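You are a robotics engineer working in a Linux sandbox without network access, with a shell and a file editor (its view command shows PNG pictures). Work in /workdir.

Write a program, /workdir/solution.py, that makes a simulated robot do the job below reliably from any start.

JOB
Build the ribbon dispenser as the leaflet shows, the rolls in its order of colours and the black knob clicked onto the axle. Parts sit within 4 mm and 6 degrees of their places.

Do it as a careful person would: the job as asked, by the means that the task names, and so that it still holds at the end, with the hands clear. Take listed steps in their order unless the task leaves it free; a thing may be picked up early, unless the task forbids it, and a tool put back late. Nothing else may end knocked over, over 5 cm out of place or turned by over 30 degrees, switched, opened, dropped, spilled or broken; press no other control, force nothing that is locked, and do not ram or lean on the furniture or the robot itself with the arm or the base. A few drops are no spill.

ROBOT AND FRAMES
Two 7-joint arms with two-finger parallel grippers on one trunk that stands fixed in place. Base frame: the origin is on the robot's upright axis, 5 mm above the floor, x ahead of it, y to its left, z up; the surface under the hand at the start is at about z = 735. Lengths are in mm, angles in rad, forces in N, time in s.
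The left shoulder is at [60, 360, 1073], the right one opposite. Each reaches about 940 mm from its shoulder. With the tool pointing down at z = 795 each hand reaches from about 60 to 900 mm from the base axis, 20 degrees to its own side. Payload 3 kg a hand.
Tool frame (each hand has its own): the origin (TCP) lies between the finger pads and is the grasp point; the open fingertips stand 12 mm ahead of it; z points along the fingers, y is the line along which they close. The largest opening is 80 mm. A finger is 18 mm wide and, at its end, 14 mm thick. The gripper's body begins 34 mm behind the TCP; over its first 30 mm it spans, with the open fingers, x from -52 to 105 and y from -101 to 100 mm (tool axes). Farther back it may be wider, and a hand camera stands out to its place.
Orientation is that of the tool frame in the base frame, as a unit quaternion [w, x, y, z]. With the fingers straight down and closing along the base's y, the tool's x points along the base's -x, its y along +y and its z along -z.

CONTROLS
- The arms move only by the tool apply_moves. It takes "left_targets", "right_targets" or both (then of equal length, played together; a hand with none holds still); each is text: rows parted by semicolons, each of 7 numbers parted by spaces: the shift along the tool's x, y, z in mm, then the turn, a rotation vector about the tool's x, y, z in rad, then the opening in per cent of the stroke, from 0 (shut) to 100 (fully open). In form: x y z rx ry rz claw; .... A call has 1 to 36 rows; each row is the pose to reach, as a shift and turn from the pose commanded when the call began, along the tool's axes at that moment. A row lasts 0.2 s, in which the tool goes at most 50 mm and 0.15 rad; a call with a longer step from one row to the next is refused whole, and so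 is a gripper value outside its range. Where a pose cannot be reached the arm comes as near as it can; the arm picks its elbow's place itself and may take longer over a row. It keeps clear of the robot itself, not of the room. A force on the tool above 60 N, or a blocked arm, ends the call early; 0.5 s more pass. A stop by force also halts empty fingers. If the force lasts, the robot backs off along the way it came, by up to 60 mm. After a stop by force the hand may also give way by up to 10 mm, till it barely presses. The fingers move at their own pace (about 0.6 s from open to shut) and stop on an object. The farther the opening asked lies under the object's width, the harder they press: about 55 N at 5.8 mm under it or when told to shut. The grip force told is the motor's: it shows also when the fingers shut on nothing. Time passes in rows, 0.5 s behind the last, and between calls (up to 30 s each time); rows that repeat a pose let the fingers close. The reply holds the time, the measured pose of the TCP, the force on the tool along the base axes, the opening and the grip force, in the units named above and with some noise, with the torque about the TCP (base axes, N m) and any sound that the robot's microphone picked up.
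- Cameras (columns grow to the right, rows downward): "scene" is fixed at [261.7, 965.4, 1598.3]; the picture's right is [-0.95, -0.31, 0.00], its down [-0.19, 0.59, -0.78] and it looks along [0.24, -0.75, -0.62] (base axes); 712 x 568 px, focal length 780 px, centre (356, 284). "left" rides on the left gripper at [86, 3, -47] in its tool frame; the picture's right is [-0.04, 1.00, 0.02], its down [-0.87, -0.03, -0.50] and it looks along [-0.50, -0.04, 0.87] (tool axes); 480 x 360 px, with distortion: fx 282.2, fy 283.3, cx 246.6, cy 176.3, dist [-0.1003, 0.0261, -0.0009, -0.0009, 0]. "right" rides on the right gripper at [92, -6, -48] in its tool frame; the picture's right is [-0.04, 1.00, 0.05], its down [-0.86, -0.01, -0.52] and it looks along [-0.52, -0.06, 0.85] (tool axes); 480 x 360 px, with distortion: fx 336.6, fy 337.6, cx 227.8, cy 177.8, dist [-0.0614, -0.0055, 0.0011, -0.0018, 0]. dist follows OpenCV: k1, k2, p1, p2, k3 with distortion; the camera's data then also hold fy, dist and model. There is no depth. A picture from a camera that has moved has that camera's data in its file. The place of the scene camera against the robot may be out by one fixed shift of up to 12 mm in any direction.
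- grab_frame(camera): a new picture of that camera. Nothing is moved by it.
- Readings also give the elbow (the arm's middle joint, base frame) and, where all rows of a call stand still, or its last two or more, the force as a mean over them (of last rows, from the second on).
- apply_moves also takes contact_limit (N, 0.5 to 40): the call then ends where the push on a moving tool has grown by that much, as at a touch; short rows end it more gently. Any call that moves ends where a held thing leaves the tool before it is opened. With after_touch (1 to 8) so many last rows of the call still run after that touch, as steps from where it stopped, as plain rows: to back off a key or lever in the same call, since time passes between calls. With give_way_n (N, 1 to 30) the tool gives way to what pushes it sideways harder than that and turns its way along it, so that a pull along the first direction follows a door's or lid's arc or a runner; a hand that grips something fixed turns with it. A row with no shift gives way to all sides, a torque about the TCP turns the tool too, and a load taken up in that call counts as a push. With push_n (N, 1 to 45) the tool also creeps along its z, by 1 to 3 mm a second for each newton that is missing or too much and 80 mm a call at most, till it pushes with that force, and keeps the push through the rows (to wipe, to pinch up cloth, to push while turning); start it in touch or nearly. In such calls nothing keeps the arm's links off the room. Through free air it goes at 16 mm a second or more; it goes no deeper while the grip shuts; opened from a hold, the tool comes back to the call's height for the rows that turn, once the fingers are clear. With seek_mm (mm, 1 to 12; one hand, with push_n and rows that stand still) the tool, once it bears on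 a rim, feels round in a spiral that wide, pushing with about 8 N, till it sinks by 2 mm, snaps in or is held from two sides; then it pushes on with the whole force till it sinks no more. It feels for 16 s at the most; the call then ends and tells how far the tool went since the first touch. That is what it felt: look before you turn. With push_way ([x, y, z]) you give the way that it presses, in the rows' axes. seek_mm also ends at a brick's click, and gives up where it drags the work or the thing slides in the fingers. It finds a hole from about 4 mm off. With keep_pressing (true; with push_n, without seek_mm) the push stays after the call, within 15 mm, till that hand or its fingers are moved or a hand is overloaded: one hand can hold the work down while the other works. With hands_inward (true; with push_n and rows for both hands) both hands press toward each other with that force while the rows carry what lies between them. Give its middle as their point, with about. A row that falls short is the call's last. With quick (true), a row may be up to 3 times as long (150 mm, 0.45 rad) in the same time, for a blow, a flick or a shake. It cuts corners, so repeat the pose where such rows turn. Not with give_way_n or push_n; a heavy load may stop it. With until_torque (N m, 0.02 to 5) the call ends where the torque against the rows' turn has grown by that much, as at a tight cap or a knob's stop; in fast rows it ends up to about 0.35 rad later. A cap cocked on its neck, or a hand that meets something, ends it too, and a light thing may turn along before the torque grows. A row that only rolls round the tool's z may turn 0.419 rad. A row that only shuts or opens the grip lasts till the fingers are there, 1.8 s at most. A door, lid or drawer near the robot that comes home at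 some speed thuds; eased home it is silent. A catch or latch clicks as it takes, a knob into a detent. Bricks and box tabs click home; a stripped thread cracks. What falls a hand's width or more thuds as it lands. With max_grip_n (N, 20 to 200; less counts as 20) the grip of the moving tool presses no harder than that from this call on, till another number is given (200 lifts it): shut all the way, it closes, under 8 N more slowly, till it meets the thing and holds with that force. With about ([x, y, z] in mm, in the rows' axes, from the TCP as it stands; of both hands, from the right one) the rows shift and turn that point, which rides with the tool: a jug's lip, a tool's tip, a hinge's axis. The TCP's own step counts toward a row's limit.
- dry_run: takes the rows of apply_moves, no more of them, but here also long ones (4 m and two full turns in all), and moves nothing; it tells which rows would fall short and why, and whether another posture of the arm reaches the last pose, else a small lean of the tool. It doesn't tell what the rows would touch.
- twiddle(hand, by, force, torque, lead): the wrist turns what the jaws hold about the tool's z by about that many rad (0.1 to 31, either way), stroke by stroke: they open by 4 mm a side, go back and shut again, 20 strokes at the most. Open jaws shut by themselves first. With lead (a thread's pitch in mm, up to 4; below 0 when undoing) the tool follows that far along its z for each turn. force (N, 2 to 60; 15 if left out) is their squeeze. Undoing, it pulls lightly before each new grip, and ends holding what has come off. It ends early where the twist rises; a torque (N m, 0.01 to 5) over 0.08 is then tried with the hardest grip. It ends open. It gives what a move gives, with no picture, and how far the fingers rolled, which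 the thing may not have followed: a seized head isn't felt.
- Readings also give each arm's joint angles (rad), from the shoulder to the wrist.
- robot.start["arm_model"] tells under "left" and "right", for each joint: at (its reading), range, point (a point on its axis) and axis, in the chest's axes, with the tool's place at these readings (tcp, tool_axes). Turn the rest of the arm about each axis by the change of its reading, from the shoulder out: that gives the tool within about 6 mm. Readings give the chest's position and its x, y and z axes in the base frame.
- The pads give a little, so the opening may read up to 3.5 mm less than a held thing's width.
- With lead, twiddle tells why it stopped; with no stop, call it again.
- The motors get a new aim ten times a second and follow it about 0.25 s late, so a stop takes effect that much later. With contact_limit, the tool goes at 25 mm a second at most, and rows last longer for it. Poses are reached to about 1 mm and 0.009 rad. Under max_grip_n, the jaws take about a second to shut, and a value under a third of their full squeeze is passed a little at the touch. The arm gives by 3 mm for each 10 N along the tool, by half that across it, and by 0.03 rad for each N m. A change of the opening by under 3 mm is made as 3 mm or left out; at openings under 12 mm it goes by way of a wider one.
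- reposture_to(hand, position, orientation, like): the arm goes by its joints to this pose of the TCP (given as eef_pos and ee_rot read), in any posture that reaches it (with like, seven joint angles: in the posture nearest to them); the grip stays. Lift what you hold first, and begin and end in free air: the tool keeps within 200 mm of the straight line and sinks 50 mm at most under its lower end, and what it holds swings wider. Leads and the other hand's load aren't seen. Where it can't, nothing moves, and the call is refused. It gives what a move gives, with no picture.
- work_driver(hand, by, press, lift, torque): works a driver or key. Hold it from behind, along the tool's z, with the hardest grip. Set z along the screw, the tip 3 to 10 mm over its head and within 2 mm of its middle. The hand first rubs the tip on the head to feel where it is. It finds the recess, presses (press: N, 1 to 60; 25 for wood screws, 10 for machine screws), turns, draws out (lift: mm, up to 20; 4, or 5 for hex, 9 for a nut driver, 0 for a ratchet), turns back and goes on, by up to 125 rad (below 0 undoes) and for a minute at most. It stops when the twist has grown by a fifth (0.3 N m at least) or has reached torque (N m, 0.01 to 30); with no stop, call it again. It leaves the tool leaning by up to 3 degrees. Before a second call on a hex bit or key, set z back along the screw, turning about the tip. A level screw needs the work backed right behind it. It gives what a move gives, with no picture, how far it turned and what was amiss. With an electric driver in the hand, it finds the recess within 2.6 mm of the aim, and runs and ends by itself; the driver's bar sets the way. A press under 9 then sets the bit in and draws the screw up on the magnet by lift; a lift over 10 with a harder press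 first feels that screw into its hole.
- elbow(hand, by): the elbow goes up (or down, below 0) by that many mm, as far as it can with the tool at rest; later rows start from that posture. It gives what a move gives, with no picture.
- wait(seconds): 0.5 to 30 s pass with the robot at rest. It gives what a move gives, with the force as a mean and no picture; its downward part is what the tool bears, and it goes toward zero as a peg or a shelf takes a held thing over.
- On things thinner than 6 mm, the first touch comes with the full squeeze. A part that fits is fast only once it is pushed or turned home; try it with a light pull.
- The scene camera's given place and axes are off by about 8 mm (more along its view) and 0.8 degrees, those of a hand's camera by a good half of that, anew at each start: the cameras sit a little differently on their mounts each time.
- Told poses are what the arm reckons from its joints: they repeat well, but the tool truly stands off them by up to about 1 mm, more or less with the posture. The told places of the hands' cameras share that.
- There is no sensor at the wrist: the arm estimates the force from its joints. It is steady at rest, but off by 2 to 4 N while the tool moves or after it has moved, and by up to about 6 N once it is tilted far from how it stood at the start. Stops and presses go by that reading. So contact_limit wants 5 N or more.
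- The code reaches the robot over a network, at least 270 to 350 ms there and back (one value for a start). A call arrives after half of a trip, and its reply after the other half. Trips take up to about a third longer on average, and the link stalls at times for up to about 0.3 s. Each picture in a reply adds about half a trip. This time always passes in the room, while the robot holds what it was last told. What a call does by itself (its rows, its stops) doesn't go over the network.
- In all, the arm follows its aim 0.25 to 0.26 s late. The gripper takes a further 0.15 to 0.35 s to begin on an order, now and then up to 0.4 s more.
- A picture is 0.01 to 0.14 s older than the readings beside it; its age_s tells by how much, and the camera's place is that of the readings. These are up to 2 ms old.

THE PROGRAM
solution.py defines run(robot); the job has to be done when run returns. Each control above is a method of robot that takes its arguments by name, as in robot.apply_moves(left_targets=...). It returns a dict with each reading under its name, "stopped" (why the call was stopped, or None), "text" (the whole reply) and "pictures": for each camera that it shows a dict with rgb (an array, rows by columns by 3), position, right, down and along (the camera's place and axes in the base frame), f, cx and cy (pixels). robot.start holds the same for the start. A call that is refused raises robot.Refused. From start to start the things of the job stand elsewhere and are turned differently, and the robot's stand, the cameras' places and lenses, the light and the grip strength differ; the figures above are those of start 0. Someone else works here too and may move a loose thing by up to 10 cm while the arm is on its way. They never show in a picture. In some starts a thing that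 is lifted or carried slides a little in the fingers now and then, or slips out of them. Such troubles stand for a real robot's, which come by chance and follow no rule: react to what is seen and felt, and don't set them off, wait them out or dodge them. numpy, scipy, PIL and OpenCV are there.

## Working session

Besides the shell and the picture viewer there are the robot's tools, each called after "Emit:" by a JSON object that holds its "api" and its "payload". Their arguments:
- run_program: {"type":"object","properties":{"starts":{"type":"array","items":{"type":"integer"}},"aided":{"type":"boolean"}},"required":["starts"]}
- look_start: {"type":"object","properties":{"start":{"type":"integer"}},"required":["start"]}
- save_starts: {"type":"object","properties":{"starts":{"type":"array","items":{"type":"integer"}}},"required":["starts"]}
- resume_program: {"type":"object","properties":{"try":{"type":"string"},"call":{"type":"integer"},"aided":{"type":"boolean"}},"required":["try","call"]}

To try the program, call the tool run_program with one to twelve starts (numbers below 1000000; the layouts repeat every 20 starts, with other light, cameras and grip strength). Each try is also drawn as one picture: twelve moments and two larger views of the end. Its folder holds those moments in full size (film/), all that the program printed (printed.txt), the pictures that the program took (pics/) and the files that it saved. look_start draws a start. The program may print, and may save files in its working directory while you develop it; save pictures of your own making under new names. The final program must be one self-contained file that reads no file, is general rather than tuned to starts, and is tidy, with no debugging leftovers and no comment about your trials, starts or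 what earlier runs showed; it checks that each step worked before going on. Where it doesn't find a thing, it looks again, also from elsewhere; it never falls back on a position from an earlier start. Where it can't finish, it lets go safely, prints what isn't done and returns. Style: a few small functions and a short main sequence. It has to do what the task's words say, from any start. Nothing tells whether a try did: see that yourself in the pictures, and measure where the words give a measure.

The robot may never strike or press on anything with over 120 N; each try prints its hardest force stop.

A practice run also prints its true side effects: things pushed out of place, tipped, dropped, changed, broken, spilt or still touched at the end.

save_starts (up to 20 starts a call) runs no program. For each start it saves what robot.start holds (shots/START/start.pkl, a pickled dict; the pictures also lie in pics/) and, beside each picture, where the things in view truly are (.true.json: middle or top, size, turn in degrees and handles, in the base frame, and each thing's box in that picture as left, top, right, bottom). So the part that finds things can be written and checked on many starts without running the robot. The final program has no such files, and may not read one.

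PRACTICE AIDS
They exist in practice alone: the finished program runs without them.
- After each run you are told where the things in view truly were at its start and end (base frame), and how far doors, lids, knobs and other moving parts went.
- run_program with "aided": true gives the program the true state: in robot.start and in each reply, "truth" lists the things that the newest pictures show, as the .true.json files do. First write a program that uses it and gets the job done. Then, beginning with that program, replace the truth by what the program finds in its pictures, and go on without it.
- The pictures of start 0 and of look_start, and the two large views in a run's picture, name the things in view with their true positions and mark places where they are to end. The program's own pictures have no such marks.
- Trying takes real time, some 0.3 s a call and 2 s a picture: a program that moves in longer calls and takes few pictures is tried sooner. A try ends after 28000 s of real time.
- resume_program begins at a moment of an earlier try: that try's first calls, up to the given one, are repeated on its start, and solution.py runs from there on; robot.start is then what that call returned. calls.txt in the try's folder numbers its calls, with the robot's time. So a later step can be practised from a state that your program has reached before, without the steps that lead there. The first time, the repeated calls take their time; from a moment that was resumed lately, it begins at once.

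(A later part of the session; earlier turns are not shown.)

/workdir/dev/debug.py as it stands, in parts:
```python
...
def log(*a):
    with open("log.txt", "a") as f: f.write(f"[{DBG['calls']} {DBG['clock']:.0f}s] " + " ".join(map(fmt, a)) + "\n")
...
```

```bash
cd /workdir; cat > dev/lg.sh <<'EOF'
#!/bin/bash
# lg.sh run [from-pattern]
sed -n "/${2:-checkpoint}/,\$p" /workdir/runs/$1/log.txt | cut -c1-330 | awk '/dry:/{if(p)next;p=1;print;next}{p=0;print}'
EOF
chmod +x dev/lg.sh; dev/lg.sh 012_start0 | grep -v -e truth -e width
```

```text
[89 188s] checkpoint
[89 188s] plan base w55 l(602,8,757 y-5 l0 d569 r73)>l(590,-30,757 y-90 l-0 d580 r-9)
[94 197s] pick base 0.95 (0.23 0.23)
[109 223s] site 0.94 [-0.1  0.3  0.1  0.   0.  -0.1]
[110 226s] checkpoint
[110 226s] plan left cheek w52 r(665,-318,794 y74 l-0 d523 r25)>r(590,49,798 y90 l-0 d586 r7)
[115 234s] pick left cheek 0.93 (0.11 0.21)
[124 248s]    dry: left hand would fall short: row 3, 4 (row 3: the arm would meet the other arm; short by 114.0 mm and 0.209 rad; no clear posture reaches the last pose from here; it does with the tool turned by [0.0, -0.262, 0.0] rad about the base axes)
[149 262s] sight left cheek 0.91 0.96 [-0.1 -0.3  0.1  0.3 -0.2 -0.1] [ 0.4 -0.2  0.2  0.2  0.6 -0.1]
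[151 265s]    move: {'contact_limit': 8} stopped in row 1 (right hand): touch; 
[151 265s] in left cheek [-0.6 -0.1 11.6 -0.   0.2 -0.1] [ 0.7 -1.1  0.2]
[152 271s]    move: {'push_n': 12, 'seek_mm': 3} the right tool went since the first touch: [-2.4, 0.6, -11.2] | stopped in row 5 (right hand): it sank and bears again, or is held from two sides; 
[152 271s] press [-1.  -2.   0.6 -0.4 -0.1  0.3] [ 0.61 -0.54  8.36] [-0.6 -0.7  0.5]
[162 287s] check left cheek 0.87 0.84 [ 0.2  0.2  1.1 -0.1  0.2 -0.1]
[163 289s] checkpoint
[163 289s] plan right cheek w52 r(645,-390,795 y74 l0 d503 r32)>r(589,-108,798 y-270 l0 d503 r20)
[166 293s] pick right cheek 0.91 (0.18 0.20)
[175 307s]    dry: left hand would fall short: row 3, 4 (row 3: the arm would meet the other arm; short by 11.0 mm and 0.017 rad; no clear posture reaches the last pose from here; it does with the tool turned by [-0.192, 0.052, -0.175] rad about the base axes)
[201 320s] sight right cheek 0.91 0.95 [ 0.4 -0.6 -0.   0.   0.1 -0.2] [ 0.1  0.   1.6  1.5 -0.2 -0.3]
[203 324s]    move: {'contact_limit': 8} stopped in row 1 (right hand): touch; 
[203 324s] in right cheek [-0.5 -0.8 11.4  0.2 -0.  -0.1] [ 0.1 -0.3  0.4]
[204 327s]    move: {'push_n': 12, 'seek_mm': 3} the right tool went since the first touch: [0.6, 0.4, -11.0] | stopped in row 5 (right hand): it sank and bears again, or is held from two sides; 
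[204 327s] press [-0.6  0.6  0.5  0.4 -0.  -0.1] [ 0.24 -0.84  8.18] [-1.3 -1.8 -1.9]
[214 344s] check right cheek 0.92 0.85 [-0.6 -0.   1.   0.6 -0.1 -0.2]
[215 346s] checkpoint
[215 346s] plan purple roll w46 l(639,201,767 y-90 l27 d555 r-14)>l(588,32,771 y-90 l25 d595 r-1)
[220 354s] pick purple roll 0.76 (0.43 0.79)
[228 369s] sight purple roll 0.81 0.40 [-0.6  0.4 -0.3  0.1 -0.1 -0.1] [ 0.9  0.2 -0.1  0.  -0.7 -0.9]
[230 372s] in purple roll [-1.4 -0.2  1.1 -0.1 -0.1 -0.1] [-0.7  2.9  6.9]
[238 384s] check purple roll 0.91 0.73 [-0.2 -0.1  1.1 -0.   0.1 -0.2]
[239 386s] checkpoint
[239 386s] plan orange roll w46 l(540,292,769 y-86 l-0 d408 r-33)>l(588,10,771 y-90 l-0 d554 r-11)
[242 390s] pick orange roll 0.72 (1.24 0.32)
[250 405s] sight orange roll 0.78 0.63 [ 0.5 -0.1 -0.1  0.1  0.   0. ] [ 0.2  0.1  1.3  0.   0.8 -0.1]
[252 409s] in orange roll [-0.4 -0.1  1.3  0.2  0.2 -0.1] [-1.2  2.2  5.5]
[260 420s] check orange roll 0.90 0.79 [ 1.3  0.   0.6 -0.1 -1.2 -0.5]
[261 422s] checkpoint
[261 422s] plan yellow roll w46 l(536,341,769 y-85 l-11 d399 r-48)>l(589,-15,771 y-90 l-17 d540 r-22)
[264 426s] pick yellow roll 0.48 (0.73 3.80)
[264 426s] TROUBLE the yellow roll is not where it was seen
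[270 435s] find yellow roll True 0.78 0.47 [537.1 340.1 766.6] [-0.07  1.   -0.  ] 1s [0.1 0.1 1.6]
[270 435s] plan yellow roll w46 l(537,340,768 y-86 l-17 d401 r-54)>l(589,-15,771 y-90 l-17 d540 r-22)
[273 442s] pick yellow roll 0.83 (0.56 0.17)
[281 456s] sight yellow roll 0.81 0.25 [-0.1 -0.1  0.1  0.   0.  -0.1] [ 0.   0.1  0.4  0.   0.1 -0.2]
[283 460s]    move: {'contact_limit': 8} stopped in row 1 (left hand): touch; 
[283 460s] in yellow roll [ 0.2 -0.2  0.7 -0.2 -0.2 -0.3] [ 0.1  0.9 -1.1]
[291 472s] check yellow roll 0.87 0.77 [ 1.   0.1  0.6 -0.  -1.  -0.2]
[292 474s] checkpoint
[292 474s] plan green roll w46 l(543,243,772 y-86 l-1 d419 r-28)>l(589,-39,774 y-90 l0 d582 r-7)
[295 478s] pick green roll 0.77 (1.30 0.55)
[303 492s] sight green roll 0.77 0.81 [ 0.  -0.4 -0.3  0.   0.  -0. ] [-0.3  0.1 -0.5 -0.  -0.6 -0.4]
[305 496s]    move: {'contact_limit': 8} stopped in row 1 (left hand): touch; 
[305 496s] in green roll [0.3 0.4 1.8 0.4 0.1 0.3] [1.  0.7 1.4]
[313 507s] check green roll 0.85 0.70 [ 1.1  0.   0.7  0.1 -2.   0. ]
[314 509s] checkpoint
[314 509s] plan red roll w46 l(644,323,771 y-86 l0 d506 r-37)>l(589,-63,774 y-90 l0 d597 r-6)
[317 514s] pick red roll 0.80 (0.83 0.60)
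[325 529s] sight red roll 0.80 0.84 [-0.9 -0.2 -0.2 -0.   0.  -0. ] [-0.3  0.  -0.1 -0.  -0.1 -0.4]
[327 532s] in red roll [-1.1 -0.2  1.9 -0.1 -0.6  0.1] [-1.3  0.6  5.4]
[330 536s]    dry: left hand would fall short: row 2, 3 (row 2: joint 1 at its end (1 is at the shoulder); short by 20.0 mm and 0.227 rad; another posture of the arm reaches the last pose)
[371 557s] check red roll 0.89 0.73 [-0.1  0.   1.1 -0.  -2.  -0.9]
[372 559s] checkpoint
[372 559s] plan blue roll w46 l(648,274,769 y-87 l16 d529 r-22)>l(589,-87,771 y-269 l17 d581 r164)
[375 564s] pick blue roll 0.83 (0.69 0.95)
[380 572s]    dry: left hand would fall short: row 5, 6, 7 (row 5: joint 1, 7 at its end (1 is at the shoulder); short by 56.0 mm and 0.471 rad; another posture of the arm reaches the last pose)
[389 589s] sight blue roll 0.84 0.42 [ 0.1 -0.6  0.1  0.  -0.1  0.1] [-0.5 -0.1  0.1 -0.  -0.  -0.3]
[391 593s]    move: {'contact_limit': 8} stopped in row 1 (left hand): touch; 
[391 593s] in blue roll [-0.3 -0.1  1.5 -0.1  0.2 -0.3] [-0.3  0.6  1.2]
[400 608s] check blue roll 0.90 0.75 [-0.5  0.   1.   0.  -0.9 -0.4]
[401 611s] checkpoint
[401 611s] plan axle w20 r(533,-426,755 y74 l0 d405 r37)>r(589,-134,773 y-269 l-0 d496 r23)
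[406 619s] pick axle 0.75 (0.68 0.14)
[417 641s]    move: {} left hand out of reach, approached as far as the arm can: row 7 (row 7: joint 1 at its end (1 is at the shoulder); short by 17.0 mm and 0.105 rad)
[421 643s]    dry: left hand would fall short: row 3, 4, 5, 6, 7 (row 3: joint 1 at its end (1 is at the shoulder); short by 5.0 mm and 0.576 rad; no clear posture reaches the last pose from here; it does with the tool turned by [-0.227, 0.0, -0.122] rad about the base axes)
[442 658s] sight axle 0.87 0.64 [-0.6  0.   0.1  0.1  0.2  0.1] [ 0.8 -0.   0.5 -0.   0.   0.2]
[444 662s] in [159.9   0.   -0.2   0.2  -0.1   0.1] [ 0.7 -0.9 -0.8]
[445 662s] base 0.84 [ 0.2 -0.2  0.2  0.  -0.  -0. ]
[446 667s] in [99.2  0.6 -0.   0.1 -0.1  0.1] [-1.1 -1.5 -0.3]
[447 667s] base 0.86 [ 0.   0.1  0.1  0.   0.  -0. ]
[448 670s]    move: {'contact_limit': 8} right hand out of reach, approached as far as the arm can: row 1 (row 1: the arm would meet the other arm; short by 21.0 mm and 0.0 rad)
[448 670s] in [78.1  0.4 -0.5  0.  -0.   0.1] [ 1.  -0.3  1. ]
[449 670s] base 0.85 [ 0.1 -0.1  0.1  0.   0.  -0. ]
[453 676s]    dry: right hand would fall short: row 3, 4 (row 3: the arm would meet the other arm; short by 24.0 mm and 0.0 rad; no clear posture reaches the last pose from here; it does with the tool turned by [0.192, 0.192, 0.0] rad about the base axes)
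[453 676s] TROUBLE the right arm found no way
[454 676s]    dry: left hand would fall short: row 1, 2 (row 1: the arm would meet the other arm; short by 151.0 mm and 0.0 rad; another posture of the arm reaches the last pose)
[456 676s] Traceback (most recent call last):
  File "solution.py", line 1340, in persist
    return step(bench, part)
  File "solution.py", line 1306, in thread
    back_up(bench, axle)
    ~~~~~~~^^^^^^^^^^^^^
  File "solution.py", line 1316, in back_up
    lower(bench, bench.right, at_seat(bench, axle, AXLE_SHORT + 8) @ behind)
    ~~~~~^^^^^^^^^^^^^^^^^^^^^^^^^^^^^^^^^^^^^^^^^^^^^^^^^^^^^^^^^^^^^^^^^^^
  File "solution.py", line 1202, in lower
    bench.travel(arm, shift(z=25) @ pose, pose)
    ~~~~~~~~~~~~^^^^^^^^^^^^^^^^^^^^^^^^^^^^^^^
  File "solution.py", line 915, in travel
    raise Trouble(f"the {arm.side} arm found no way")
<run_path>.Trouble: the right arm found no way

During handling of the above exception, another exception occurred:

Traceback (most recent call last):
  File "solution.py", line 1451, in run
    try: _run0(robot)
         ~~~~~^^^^^^^
  File "solution.py", line 1360, in run
    persist({Axle: thread, Knob: click_on}.get(type(part), put_in), bench, part)
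    ~~~~~~~^^^^^^^^^^^^^^^^^^^^^^^^^^^^^^^^^^^^^^^^^^^^^^^^^^^^^^^^^^^^^^^^^^^^^
  File "solution.py", line 1348, in persist
    seek(bench, part)
    ~~~~^^^^^^^^^^^^^
  File "solution.py", line 1053, in seek
    if find(bench, part, bench.look_around(bench.nearest(place), place, (-50, 50), 170), place, 25, part.rests):
                         ~~~~~~~~~~~~~~~~~^^^^^^^^^^^^^^^^^^^^^^^^^^^^^^^^^^^^^^^^^^^^^
  File "solution.py", line 945, in look_around
    self.park(self.other(arm))
    ~~~~~~~~~^^^^^^^^^^^^^^^^^
  File "solution.py", line 920, in park
    self.travel(arm, arm.home)
    ~~~~~~~~~~~^^^^^^^^^^^^^^^
  File "solution.py", line 915, in travel
    raise Trouble(f"the {arm.side} arm found no way")
<run_path>.Trouble: the left arm found no way

[456 676s] cpu 73.18
```

```bash
cd /workdir && wc -l src/*.py dev/*.py && cat src/10_geom.py src/20_shape.py src/25_kit.py
```

```text
    70 src/10_geom.py
   146 src/20_shape.py
   103 src/25_kit.py
   133 src/30_view.py
   166 src/35_fit.py
   105 src/40_parts.py
   100 src/50_arm.py
   129 src/55_bench.py
   105 src/60_survey.py
   106 src/70_plan.py
    78 src/80_hand.py
   121 src/90_steps.py
    30 dev/common.py
    92 dev/debug.py
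    37 dev/ex1.py
    42 dev/ex2.py
    23 dev/ex3.py
    31 dev/ex4.py
    30 dev/lib0.py
     7 dev/m1.py
    23 dev/m2.py
    86 dev/meas.py
    12 dev/mm.py
    10 dev/mont.py
    15 dev/res.py
   101 dev/shape_old.py
    12 dev/t1.py
    48 dev/t2.py
    15 dev/t3.py
    13 dev/t4.py
    22 dev/t5.py
    15 dev/t6.py
    36 dev/t7.py
     8 dev/t8.py
    14 dev/tab.py
     8 dev/undef.py
    25 dev/v0.py
  2117 total
import collections
import contextlib
import copy
import functools
import itertools

import cv2
import numpy as np
from scipy.optimize import linear_sum_assignment
from scipy.spatial import ConvexHull
from scipy.spatial.transform import Rotation

# ---------------------------------------------------------------- poses (4 x 4, mm)

X, Y, Z = np.eye(3)
SAME = np.eye(4)


def unit(v):
    return v / (np.linalg.norm(v, axis=-1, keepdims=True) + 1e-12)


def frame(axes=np.eye(3), origin=(0, 0, 0)):
    pose = np.eye(4)
    pose[:3, :3], pose[:3, 3] = axes, origin
    return pose


def shift(x=0.0, y=0.0, z=0.0):
    return frame(origin=(x, y, z))


def turn(axis, degrees):
    return frame(Rotation.from_rotvec(axis * np.radians(degrees)).as_matrix())


def inv(pose):
    return np.linalg.inv(pose)


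def carry(pose, points):
    return np.asarray(points) @ pose[:3, :3].T + pose[:3, 3]


def twist(six):
    """The pose for a shift and a rotation vector."""
    return frame(Rotation.from_rotvec(six[3:]).as_matrix(), six[:3])


def between(a, b):
    """The shift and rotation vector that lead from a to b, in a's axes."""
    step = inv(a) @ b
    return np.r_[step[:3, 3], Rotation.from_matrix(step[:3, :3]).as_rotvec()]


def gap(a, b):
    """How far two poses are apart, in mm and in degrees."""
    step = between(a, b)
    return np.linalg.norm(step[:3]), np.degrees(np.linalg.norm(step[3:]))


def heading(v):
    return np.degrees(np.arctan2(v[..., 1], v[..., 0]))


def aimed(yaw, lean=0.0):
    """The tool pointing down with its camera looking toward yaw, then leant so that the camera rises."""
    return turn(Z, yaw) @ turn(Y, lean + 180)


# ---------------------------------------------------------------- shapes

EDGE_STEP = 2.0
WOOD, PLAIN, BLACK, STEEL, RIBBON = range(5)


class Solid:
    """A convex piece: its corners, its face planes, and rows for points along its edges.

    An edge row holds a point, the edge's direction, the normals of the two faces that meet
    there, a radius and a material. With a radius it stands for the side line of a cylinder.
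    """

    def __init__(self, corners, edges=None, material=WOOD):
        self.corners = np.array(corners, float)
        hull = ConvexHull(self.corners)
        self.planes = np.unique(hull.equations.round(4), axis=0)
        edges = np.reshape(list(self.creases(hull)) if edges is None else edges, (-1, 13))
        self.edges = np.c_[edges, np.full(len(edges), material)]

    def creases(self, hull):
        normals = hull.equations[:, :3]
        for i, neighbours in enumerate(hull.neighbors):
            for j in neighbours:
                if i < j and normals[i] @ normals[j] < 0.85:
                    a, b = self.corners[np.intersect1d(hull.simplices[i], hull.simplices[j])]
                    for point in spaced(a, b):
                        yield np.r_[point, unit(b - a), normals[i], normals[j], 0]


def spaced(a, b):
    return np.linspace(a, b, round(np.linalg.norm(b - a) / EDGE_STEP) + 1)[1:-1]


def box(xs, ys, zs):
    return Solid(list(itertools.product(xs, ys, zs)))


def rim(centre, radius, facing, hole=False):
    """Edge rows of a circle on a face; the first cylinder's end, or else the mouth of a hole."""
    across = np.roll(facing, 1)
    rows = []
    for angle in np.linspace(0, 2 * np.pi, int(np.clip(3 * radius, 16, 48)), endpoint=False):
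        out = np.cos(angle) * across + np.sin(angle) * np.cross(facing, across)
        rows.append(np.r_[centre + radius * out, np.cross(facing, out), facing, facing if hole else out, 0])
    return rows


def cylinder(axis, start, end, radius, tapers=((0, 0), (0, 0)), material=WOOD):
    """A cylinder on one of the axes; each taper is a length and the radius that it takes off."""
    corners, edges, full = [], [], []
    for at, way, (length, less) in zip((start, end), (-1, 1), tapers):
        full.append(axis * (at - way * length))
        edges += rim(axis * at, radius - less, axis * way)
        corners += rim(full[-1], radius, axis * way)
    sides = [np.r_[point, axis, axis, -axis, side * radius] for side in (-1, 1) for point in spaced(*full)]
    return Solid([row[:3] for row in corners + edges], edges + sides, material)


def bore(centre, axis, half_length, radius):
    return [row for way in (-1, 1) for row in rim(centre + way * half_length * axis, radius, way * axis, True)]


def spots(xs, ys, zs, normal, material):
    """Rows for points on a surface: where, which way it faces, and what it should look like."""
    return [np.r_[point, normal, material] for point in itertools.product(xs, ys, zs)]


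class Shape:
    """Solids joined into one rigid part, with the holes and coloured spots by which it is known."""

    def __init__(self, solids, holes=(), patches=()):
        self.planes = [solid.planes for solid in solids]
        self.corners = np.vstack([solid.corners for solid in solids])
        self.breaks = np.cumsum([len(solid.corners) for solid in solids])
        self.spots = np.reshape(patches, (-1, 7))
        edges = np.vstack([solid.edges for solid in solids])
        point, one, other = edges[:, :3], 0.2 * edges[:, 6:9], 0.2 * edges[:, 9:12]
        joined = np.any([self.depth(point + a - 0.5 * b) > 0 for a, b in ((one, other), (other, one))], axis=0)
        self.edges = np.vstack([edges[~joined | (edges[:, 12] != 0)], *[np.r_[row, WOOD] for row in holes]])

    def scaled(self, factor):
        new = copy.copy(self)
        new.planes = [planes * [1, 1, 1, factor] for planes in self.planes]
        new.corners, new.edges, new.spots = self.corners * factor, self.edges.copy(), self.spots.copy()
        new.edges[:, [0, 1, 2, 12]] *= factor
        new.spots[:, :3] *= factor
        return new

    def depth(self, points):
        """How deep points lie inside the shape; below 0 outside."""
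        return np.max([-(points @ planes[:, :3].T + planes[:, 3]).max(-1) for planes in self.planes], axis=0)

    def hides(self, eye, points):
        """Which points the shape hides from an eye."""
        hidden = np.zeros(len(points), bool)
        for planes in self.planes:
            slope = (points - eye) @ planes[:, :3].T + 1e-9
            crossing = -(planes[:, :3] @ eye + planes[:, 3] + 0.2) / slope
            enter = np.where(slope < 0, crossing, 0).max(1, initial=0)
            hidden |= enter < np.where(slope > 0, crossing, 1).min(1, initial=1)
        return hidden


def outline(edges, eye):
    """Where edge rows lie as seen from an eye (or a stack of eyes), and which show; creases do in wood only."""
    point, along, radius = edges[:, :3], edges[:, 3:6], edges[:, 12:13]
    one, other = (eye @ normal.T - (point * normal).sum(1) for normal in (edges[:, 6:9], edges[:, 9:12]))
    if radius.any():
        out = eye[..., None, :] - point - along * one[..., None]
        ratio = radius / np.sqrt(np.einsum("...i,...i", out, out)[..., None] + 1e-6)
        point = point + ratio * (out * ratio + np.cross(along, out) * np.sqrt(np.maximum(1 - ratio ** 2, 0)))
    return point, (np.maximum(one, other) >= 0) & ((edges[:, 13] == WOOD) | (one * other <= 0))


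class Body:
    """A shape at a pose; with a holder (an arm or another body) it moves along with that."""

    def __init__(self, shape, pose=SAME, holder=None):
        self.shape, self.holder = shape, holder
        self.pose, self.support, self.score = pose, 0, 0

    @property
    def pose(self):
        return self.holder.pose @ self.offset if self.holder else self.offset

    @pose.setter
    def pose(self, pose):
        self.offset = inv(self.holder.pose) @ pose if self.holder else pose

    @property
    def corners(self):
        return carry(self.pose, self.shape.corners)

    def pass_to(self, holder):
        pose, self.holder = self.pose, holder
        self.pose = pose

    def depth(self, points):
        return self.shape.depth(carry(inv(self.pose), points))

    def hides(self, eye, points):
        back = inv(self.pose)
        return self.shape.hides(carry(back, eye), carry(back, points))


# ---------------------------------------------------------------- the kit, in mm at its nominal size
# In the dispenser's frame x runs along the axle toward its head, the lettered front is at -y.

HUES = {"red": 357, "orange": 24, "yellow": 49, "green": 135, "blue": 218, "purple": 272}
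PITCH, SLOT_X, AXLE_Z, FLOOR_Z, BOARD_Z, CHEEK_HEIGHT = 26.07, 85.8, 36.2, 9.0, 5.4, 72.0
SHEET = shift(y=-96, z=4.7) @ turn(X, 61.2)
BOTH = (-1, 1)


def cradle(y, z):
    """The two sloped rails and the pointed dividers that hold a row of rolls."""
    half = 3 * PITCH
    slope = ((8.6, 0), (21.4, 13.4), (29.9, 13.4), (29.9, 0))
    blade = ((-1.95, 0), (1.95, 0), (-1.95, 17), (1.95, 17), (0, 20.8))
    rails = [Solid([(e * (half + 1.9), y + side * a, z + b) for e in BOTH for a, b in slope]) for side in BOTH]
    return rails + [Solid([(x + a, y + e * 17.1, z + b) for e in BOTH for a, b in blade])
                    for x in np.linspace(-half, half, 7)]


def base_shape():
    solids = [box((-110, 110), (-56, 40), (0, FLOOR_Z))] + cradle(0, FLOOR_Z)
    for e in BOTH:
        solids.append(box((e * 91.3, e * 99.4), (-35.8, 35.8), (FLOOR_Z, 21.1)))
        solids += [box((e * 80.5, e * 91.3), (side * 28.6, side * 35.8), (FLOOR_Z, 21.1)) for side in BOTH]
    return Shape(solids, (), spots((-100, -35, 35, 100), (-48, 30), [9], Z, WOOD)
                 + spots((-70, 0, 70), (-68, 54), [9], Z, PLAIN) + spots((-124, 124), (-30, 15), [9], Z, PLAIN))


def board_shape(fittings):
    lips = [box((-120, 120), (e * 136, e * 140.2), (BOARD_Z, 9.1)) for e in BOTH]
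    return Shape([box((-120, 120), (-140.2, 140.2), (0, BOARD_Z))] + lips + fittings, (),
                 spots((-105, 105), (-120, 0, 120), [BOARD_Z], Z, WOOD) + spots((-140, 140), (-100, 100), [0], Z, PLAIN))


def roll_board_shape():
    return board_shape(cradle(60.2, BOARD_Z) + cradle(-55, BOARD_Z))


def parts_board_shape():
    fittings = []
    for e in BOTH:
        for x in (-49.8, 30.2):
            fittings += [box((x + e * 5.5, x + e * 14), (49, 121.5), (BOARD_Z, 17.5)),
                         box((x - 5.5, x + 5.5), (85.2 + e * 28.6, 85.2 + e * 36.2), (BOARD_Z, 17.5))]
        for ys, top in (((-115.5, -75.5), 13.7), ((-36, -4), 14.5), ((-31, -24.7), 19.6), ((-15.3, -9), 19.6)):
            fittings.append(box((e * 56, e * 64), ys, (BOARD_Z, top)))
    return board_shape(fittings)


def leaflet_shape():
    sheet = Solid(carry(SHEET, box((-210, 210), (0, 297), (-2, 0)).corners))
    prints = [(-148, 192, WOOD), (125, 53, WOOD), (180, 53, WOOD), (152, 72, WOOD), (45, 55, WOOD), (-164, 64, BLACK),
              (50, 25, PLAIN), (150, 25, PLAIN), (-150, 235, PLAIN), (50, 128, PLAIN), (150, 285, PLAIN)]
    return Shape([sheet], (), [np.r_[carry(SHEET, (u, v, 0)), SHEET[:3, 2], look] for u, v, look in prints])


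def cheek_shape():
    solids = [box((-4.9, 4.9), (-27.9, 27.9), (-36, 36)), cylinder(Z, 36, 47, 3, ((0, 0), (2.5, 1.3)))]
    faces = [row for e in BOTH for row in spots([e * 5], (-20, 20), (-15, 28), e * X, WOOD)]
    return Shape(solids, bore((AXLE_Z - FLOOR_Z - 36) * Z, X, 4.9, 4.75), faces + spots([0], (-20, 20), [36], Z, WOOD))


def roll_shape(colour):
    ring = [carry(turn(X, angle), Z) for angle in range(0, 360, 45)]
    ribbon = [np.r_[24 * out + 4 * e * X, out, RIBBON + colour] for out in ring for e in BOTH]
    faces = [np.r_[16 * out + 10 * e * X, e * X, RIBBON + colour] for out in ring[::2] for e in BOTH]
    flanges = [cylinder(X, x - 0.8, x + 0.8, 25, material=PLAIN) for x in (-9.1, 9.1)]
    return Shape([cylinder(X, -9, 9, 23.8)] + flanges, bore(0 * X, X, 10, 8.9), ribbon + faces)


def axle_shape():
    solids = [cylinder(X, -105, 90, 4, ((4, 2.2), (0, 0)), STEEL), cylinder(X, 90, 105, 11, ((0, 0), (1.5, 1.5)))]
    return Shape(solids, (), spots(np.linspace(-98, 82, 9), [0], [0], 0 * Z, STEEL)
                 + spots((95, 100), (-5, 5), [0], 0 * Z, WOOD))


def knob_shape():
    solids = [cylinder(X, -8.5, 8.5, 11, ((1, 0.6), (0, 0)), BLACK)]
    return Shape(solids, rim(8.5 * X, 4.6, X, True), spots((-3, 3), (-4, 4), (-4, 4), 0 * Z, BLACK))


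def rail_shape():
    holes = [row for e in BOTH for row in bore(e * SLOT_X * X, Z, 5.9, 3.8)]
    return Shape([box((-100, 100), (-10.9, 10.9), (-5.9, 5.9))], holes,
                 spots((-95, -60, -20, 20, 60, 95), (-5, 5), [0], 0 * Z, WOOD))


@functools.lru_cache(maxsize=None)
def hand_shape(opening, margin=0):
    """The gripper in its tool frame: fingers, body, the box on its back, camera and wrist."""
    inner, wide, tip = opening / 2 - margin, 9.5 + margin, 10 + margin
    solids = []
    for e in BOTH:
        solids.append(box((-wide, wide), (e * inner, e * (inner + 14 + 2 * margin)), (-9, tip)))
        profile = ((7, -9), (14 + 2 * margin, -9), (7, -36), (26 + 2 * margin, -28), (26 + 2 * margin, -36))
        solids.append(Solid([(side * (wide + 1), e * (inner + a), b) for side in BOTH for a, b in profile]))
    solids += [box((-20, 20), (-103, 103), (-110, -35)), box((-53, -20), (-17, 17), (-88, -45)),
               box((-48, 48), (-48, 48), (-230, -105))]
    if not margin:
        solids += [box((72, 110), (-22, 22), (-85, -46)), box((20, 72), (-8, 8), (-100, -70))]
    return Shape(solids)
```

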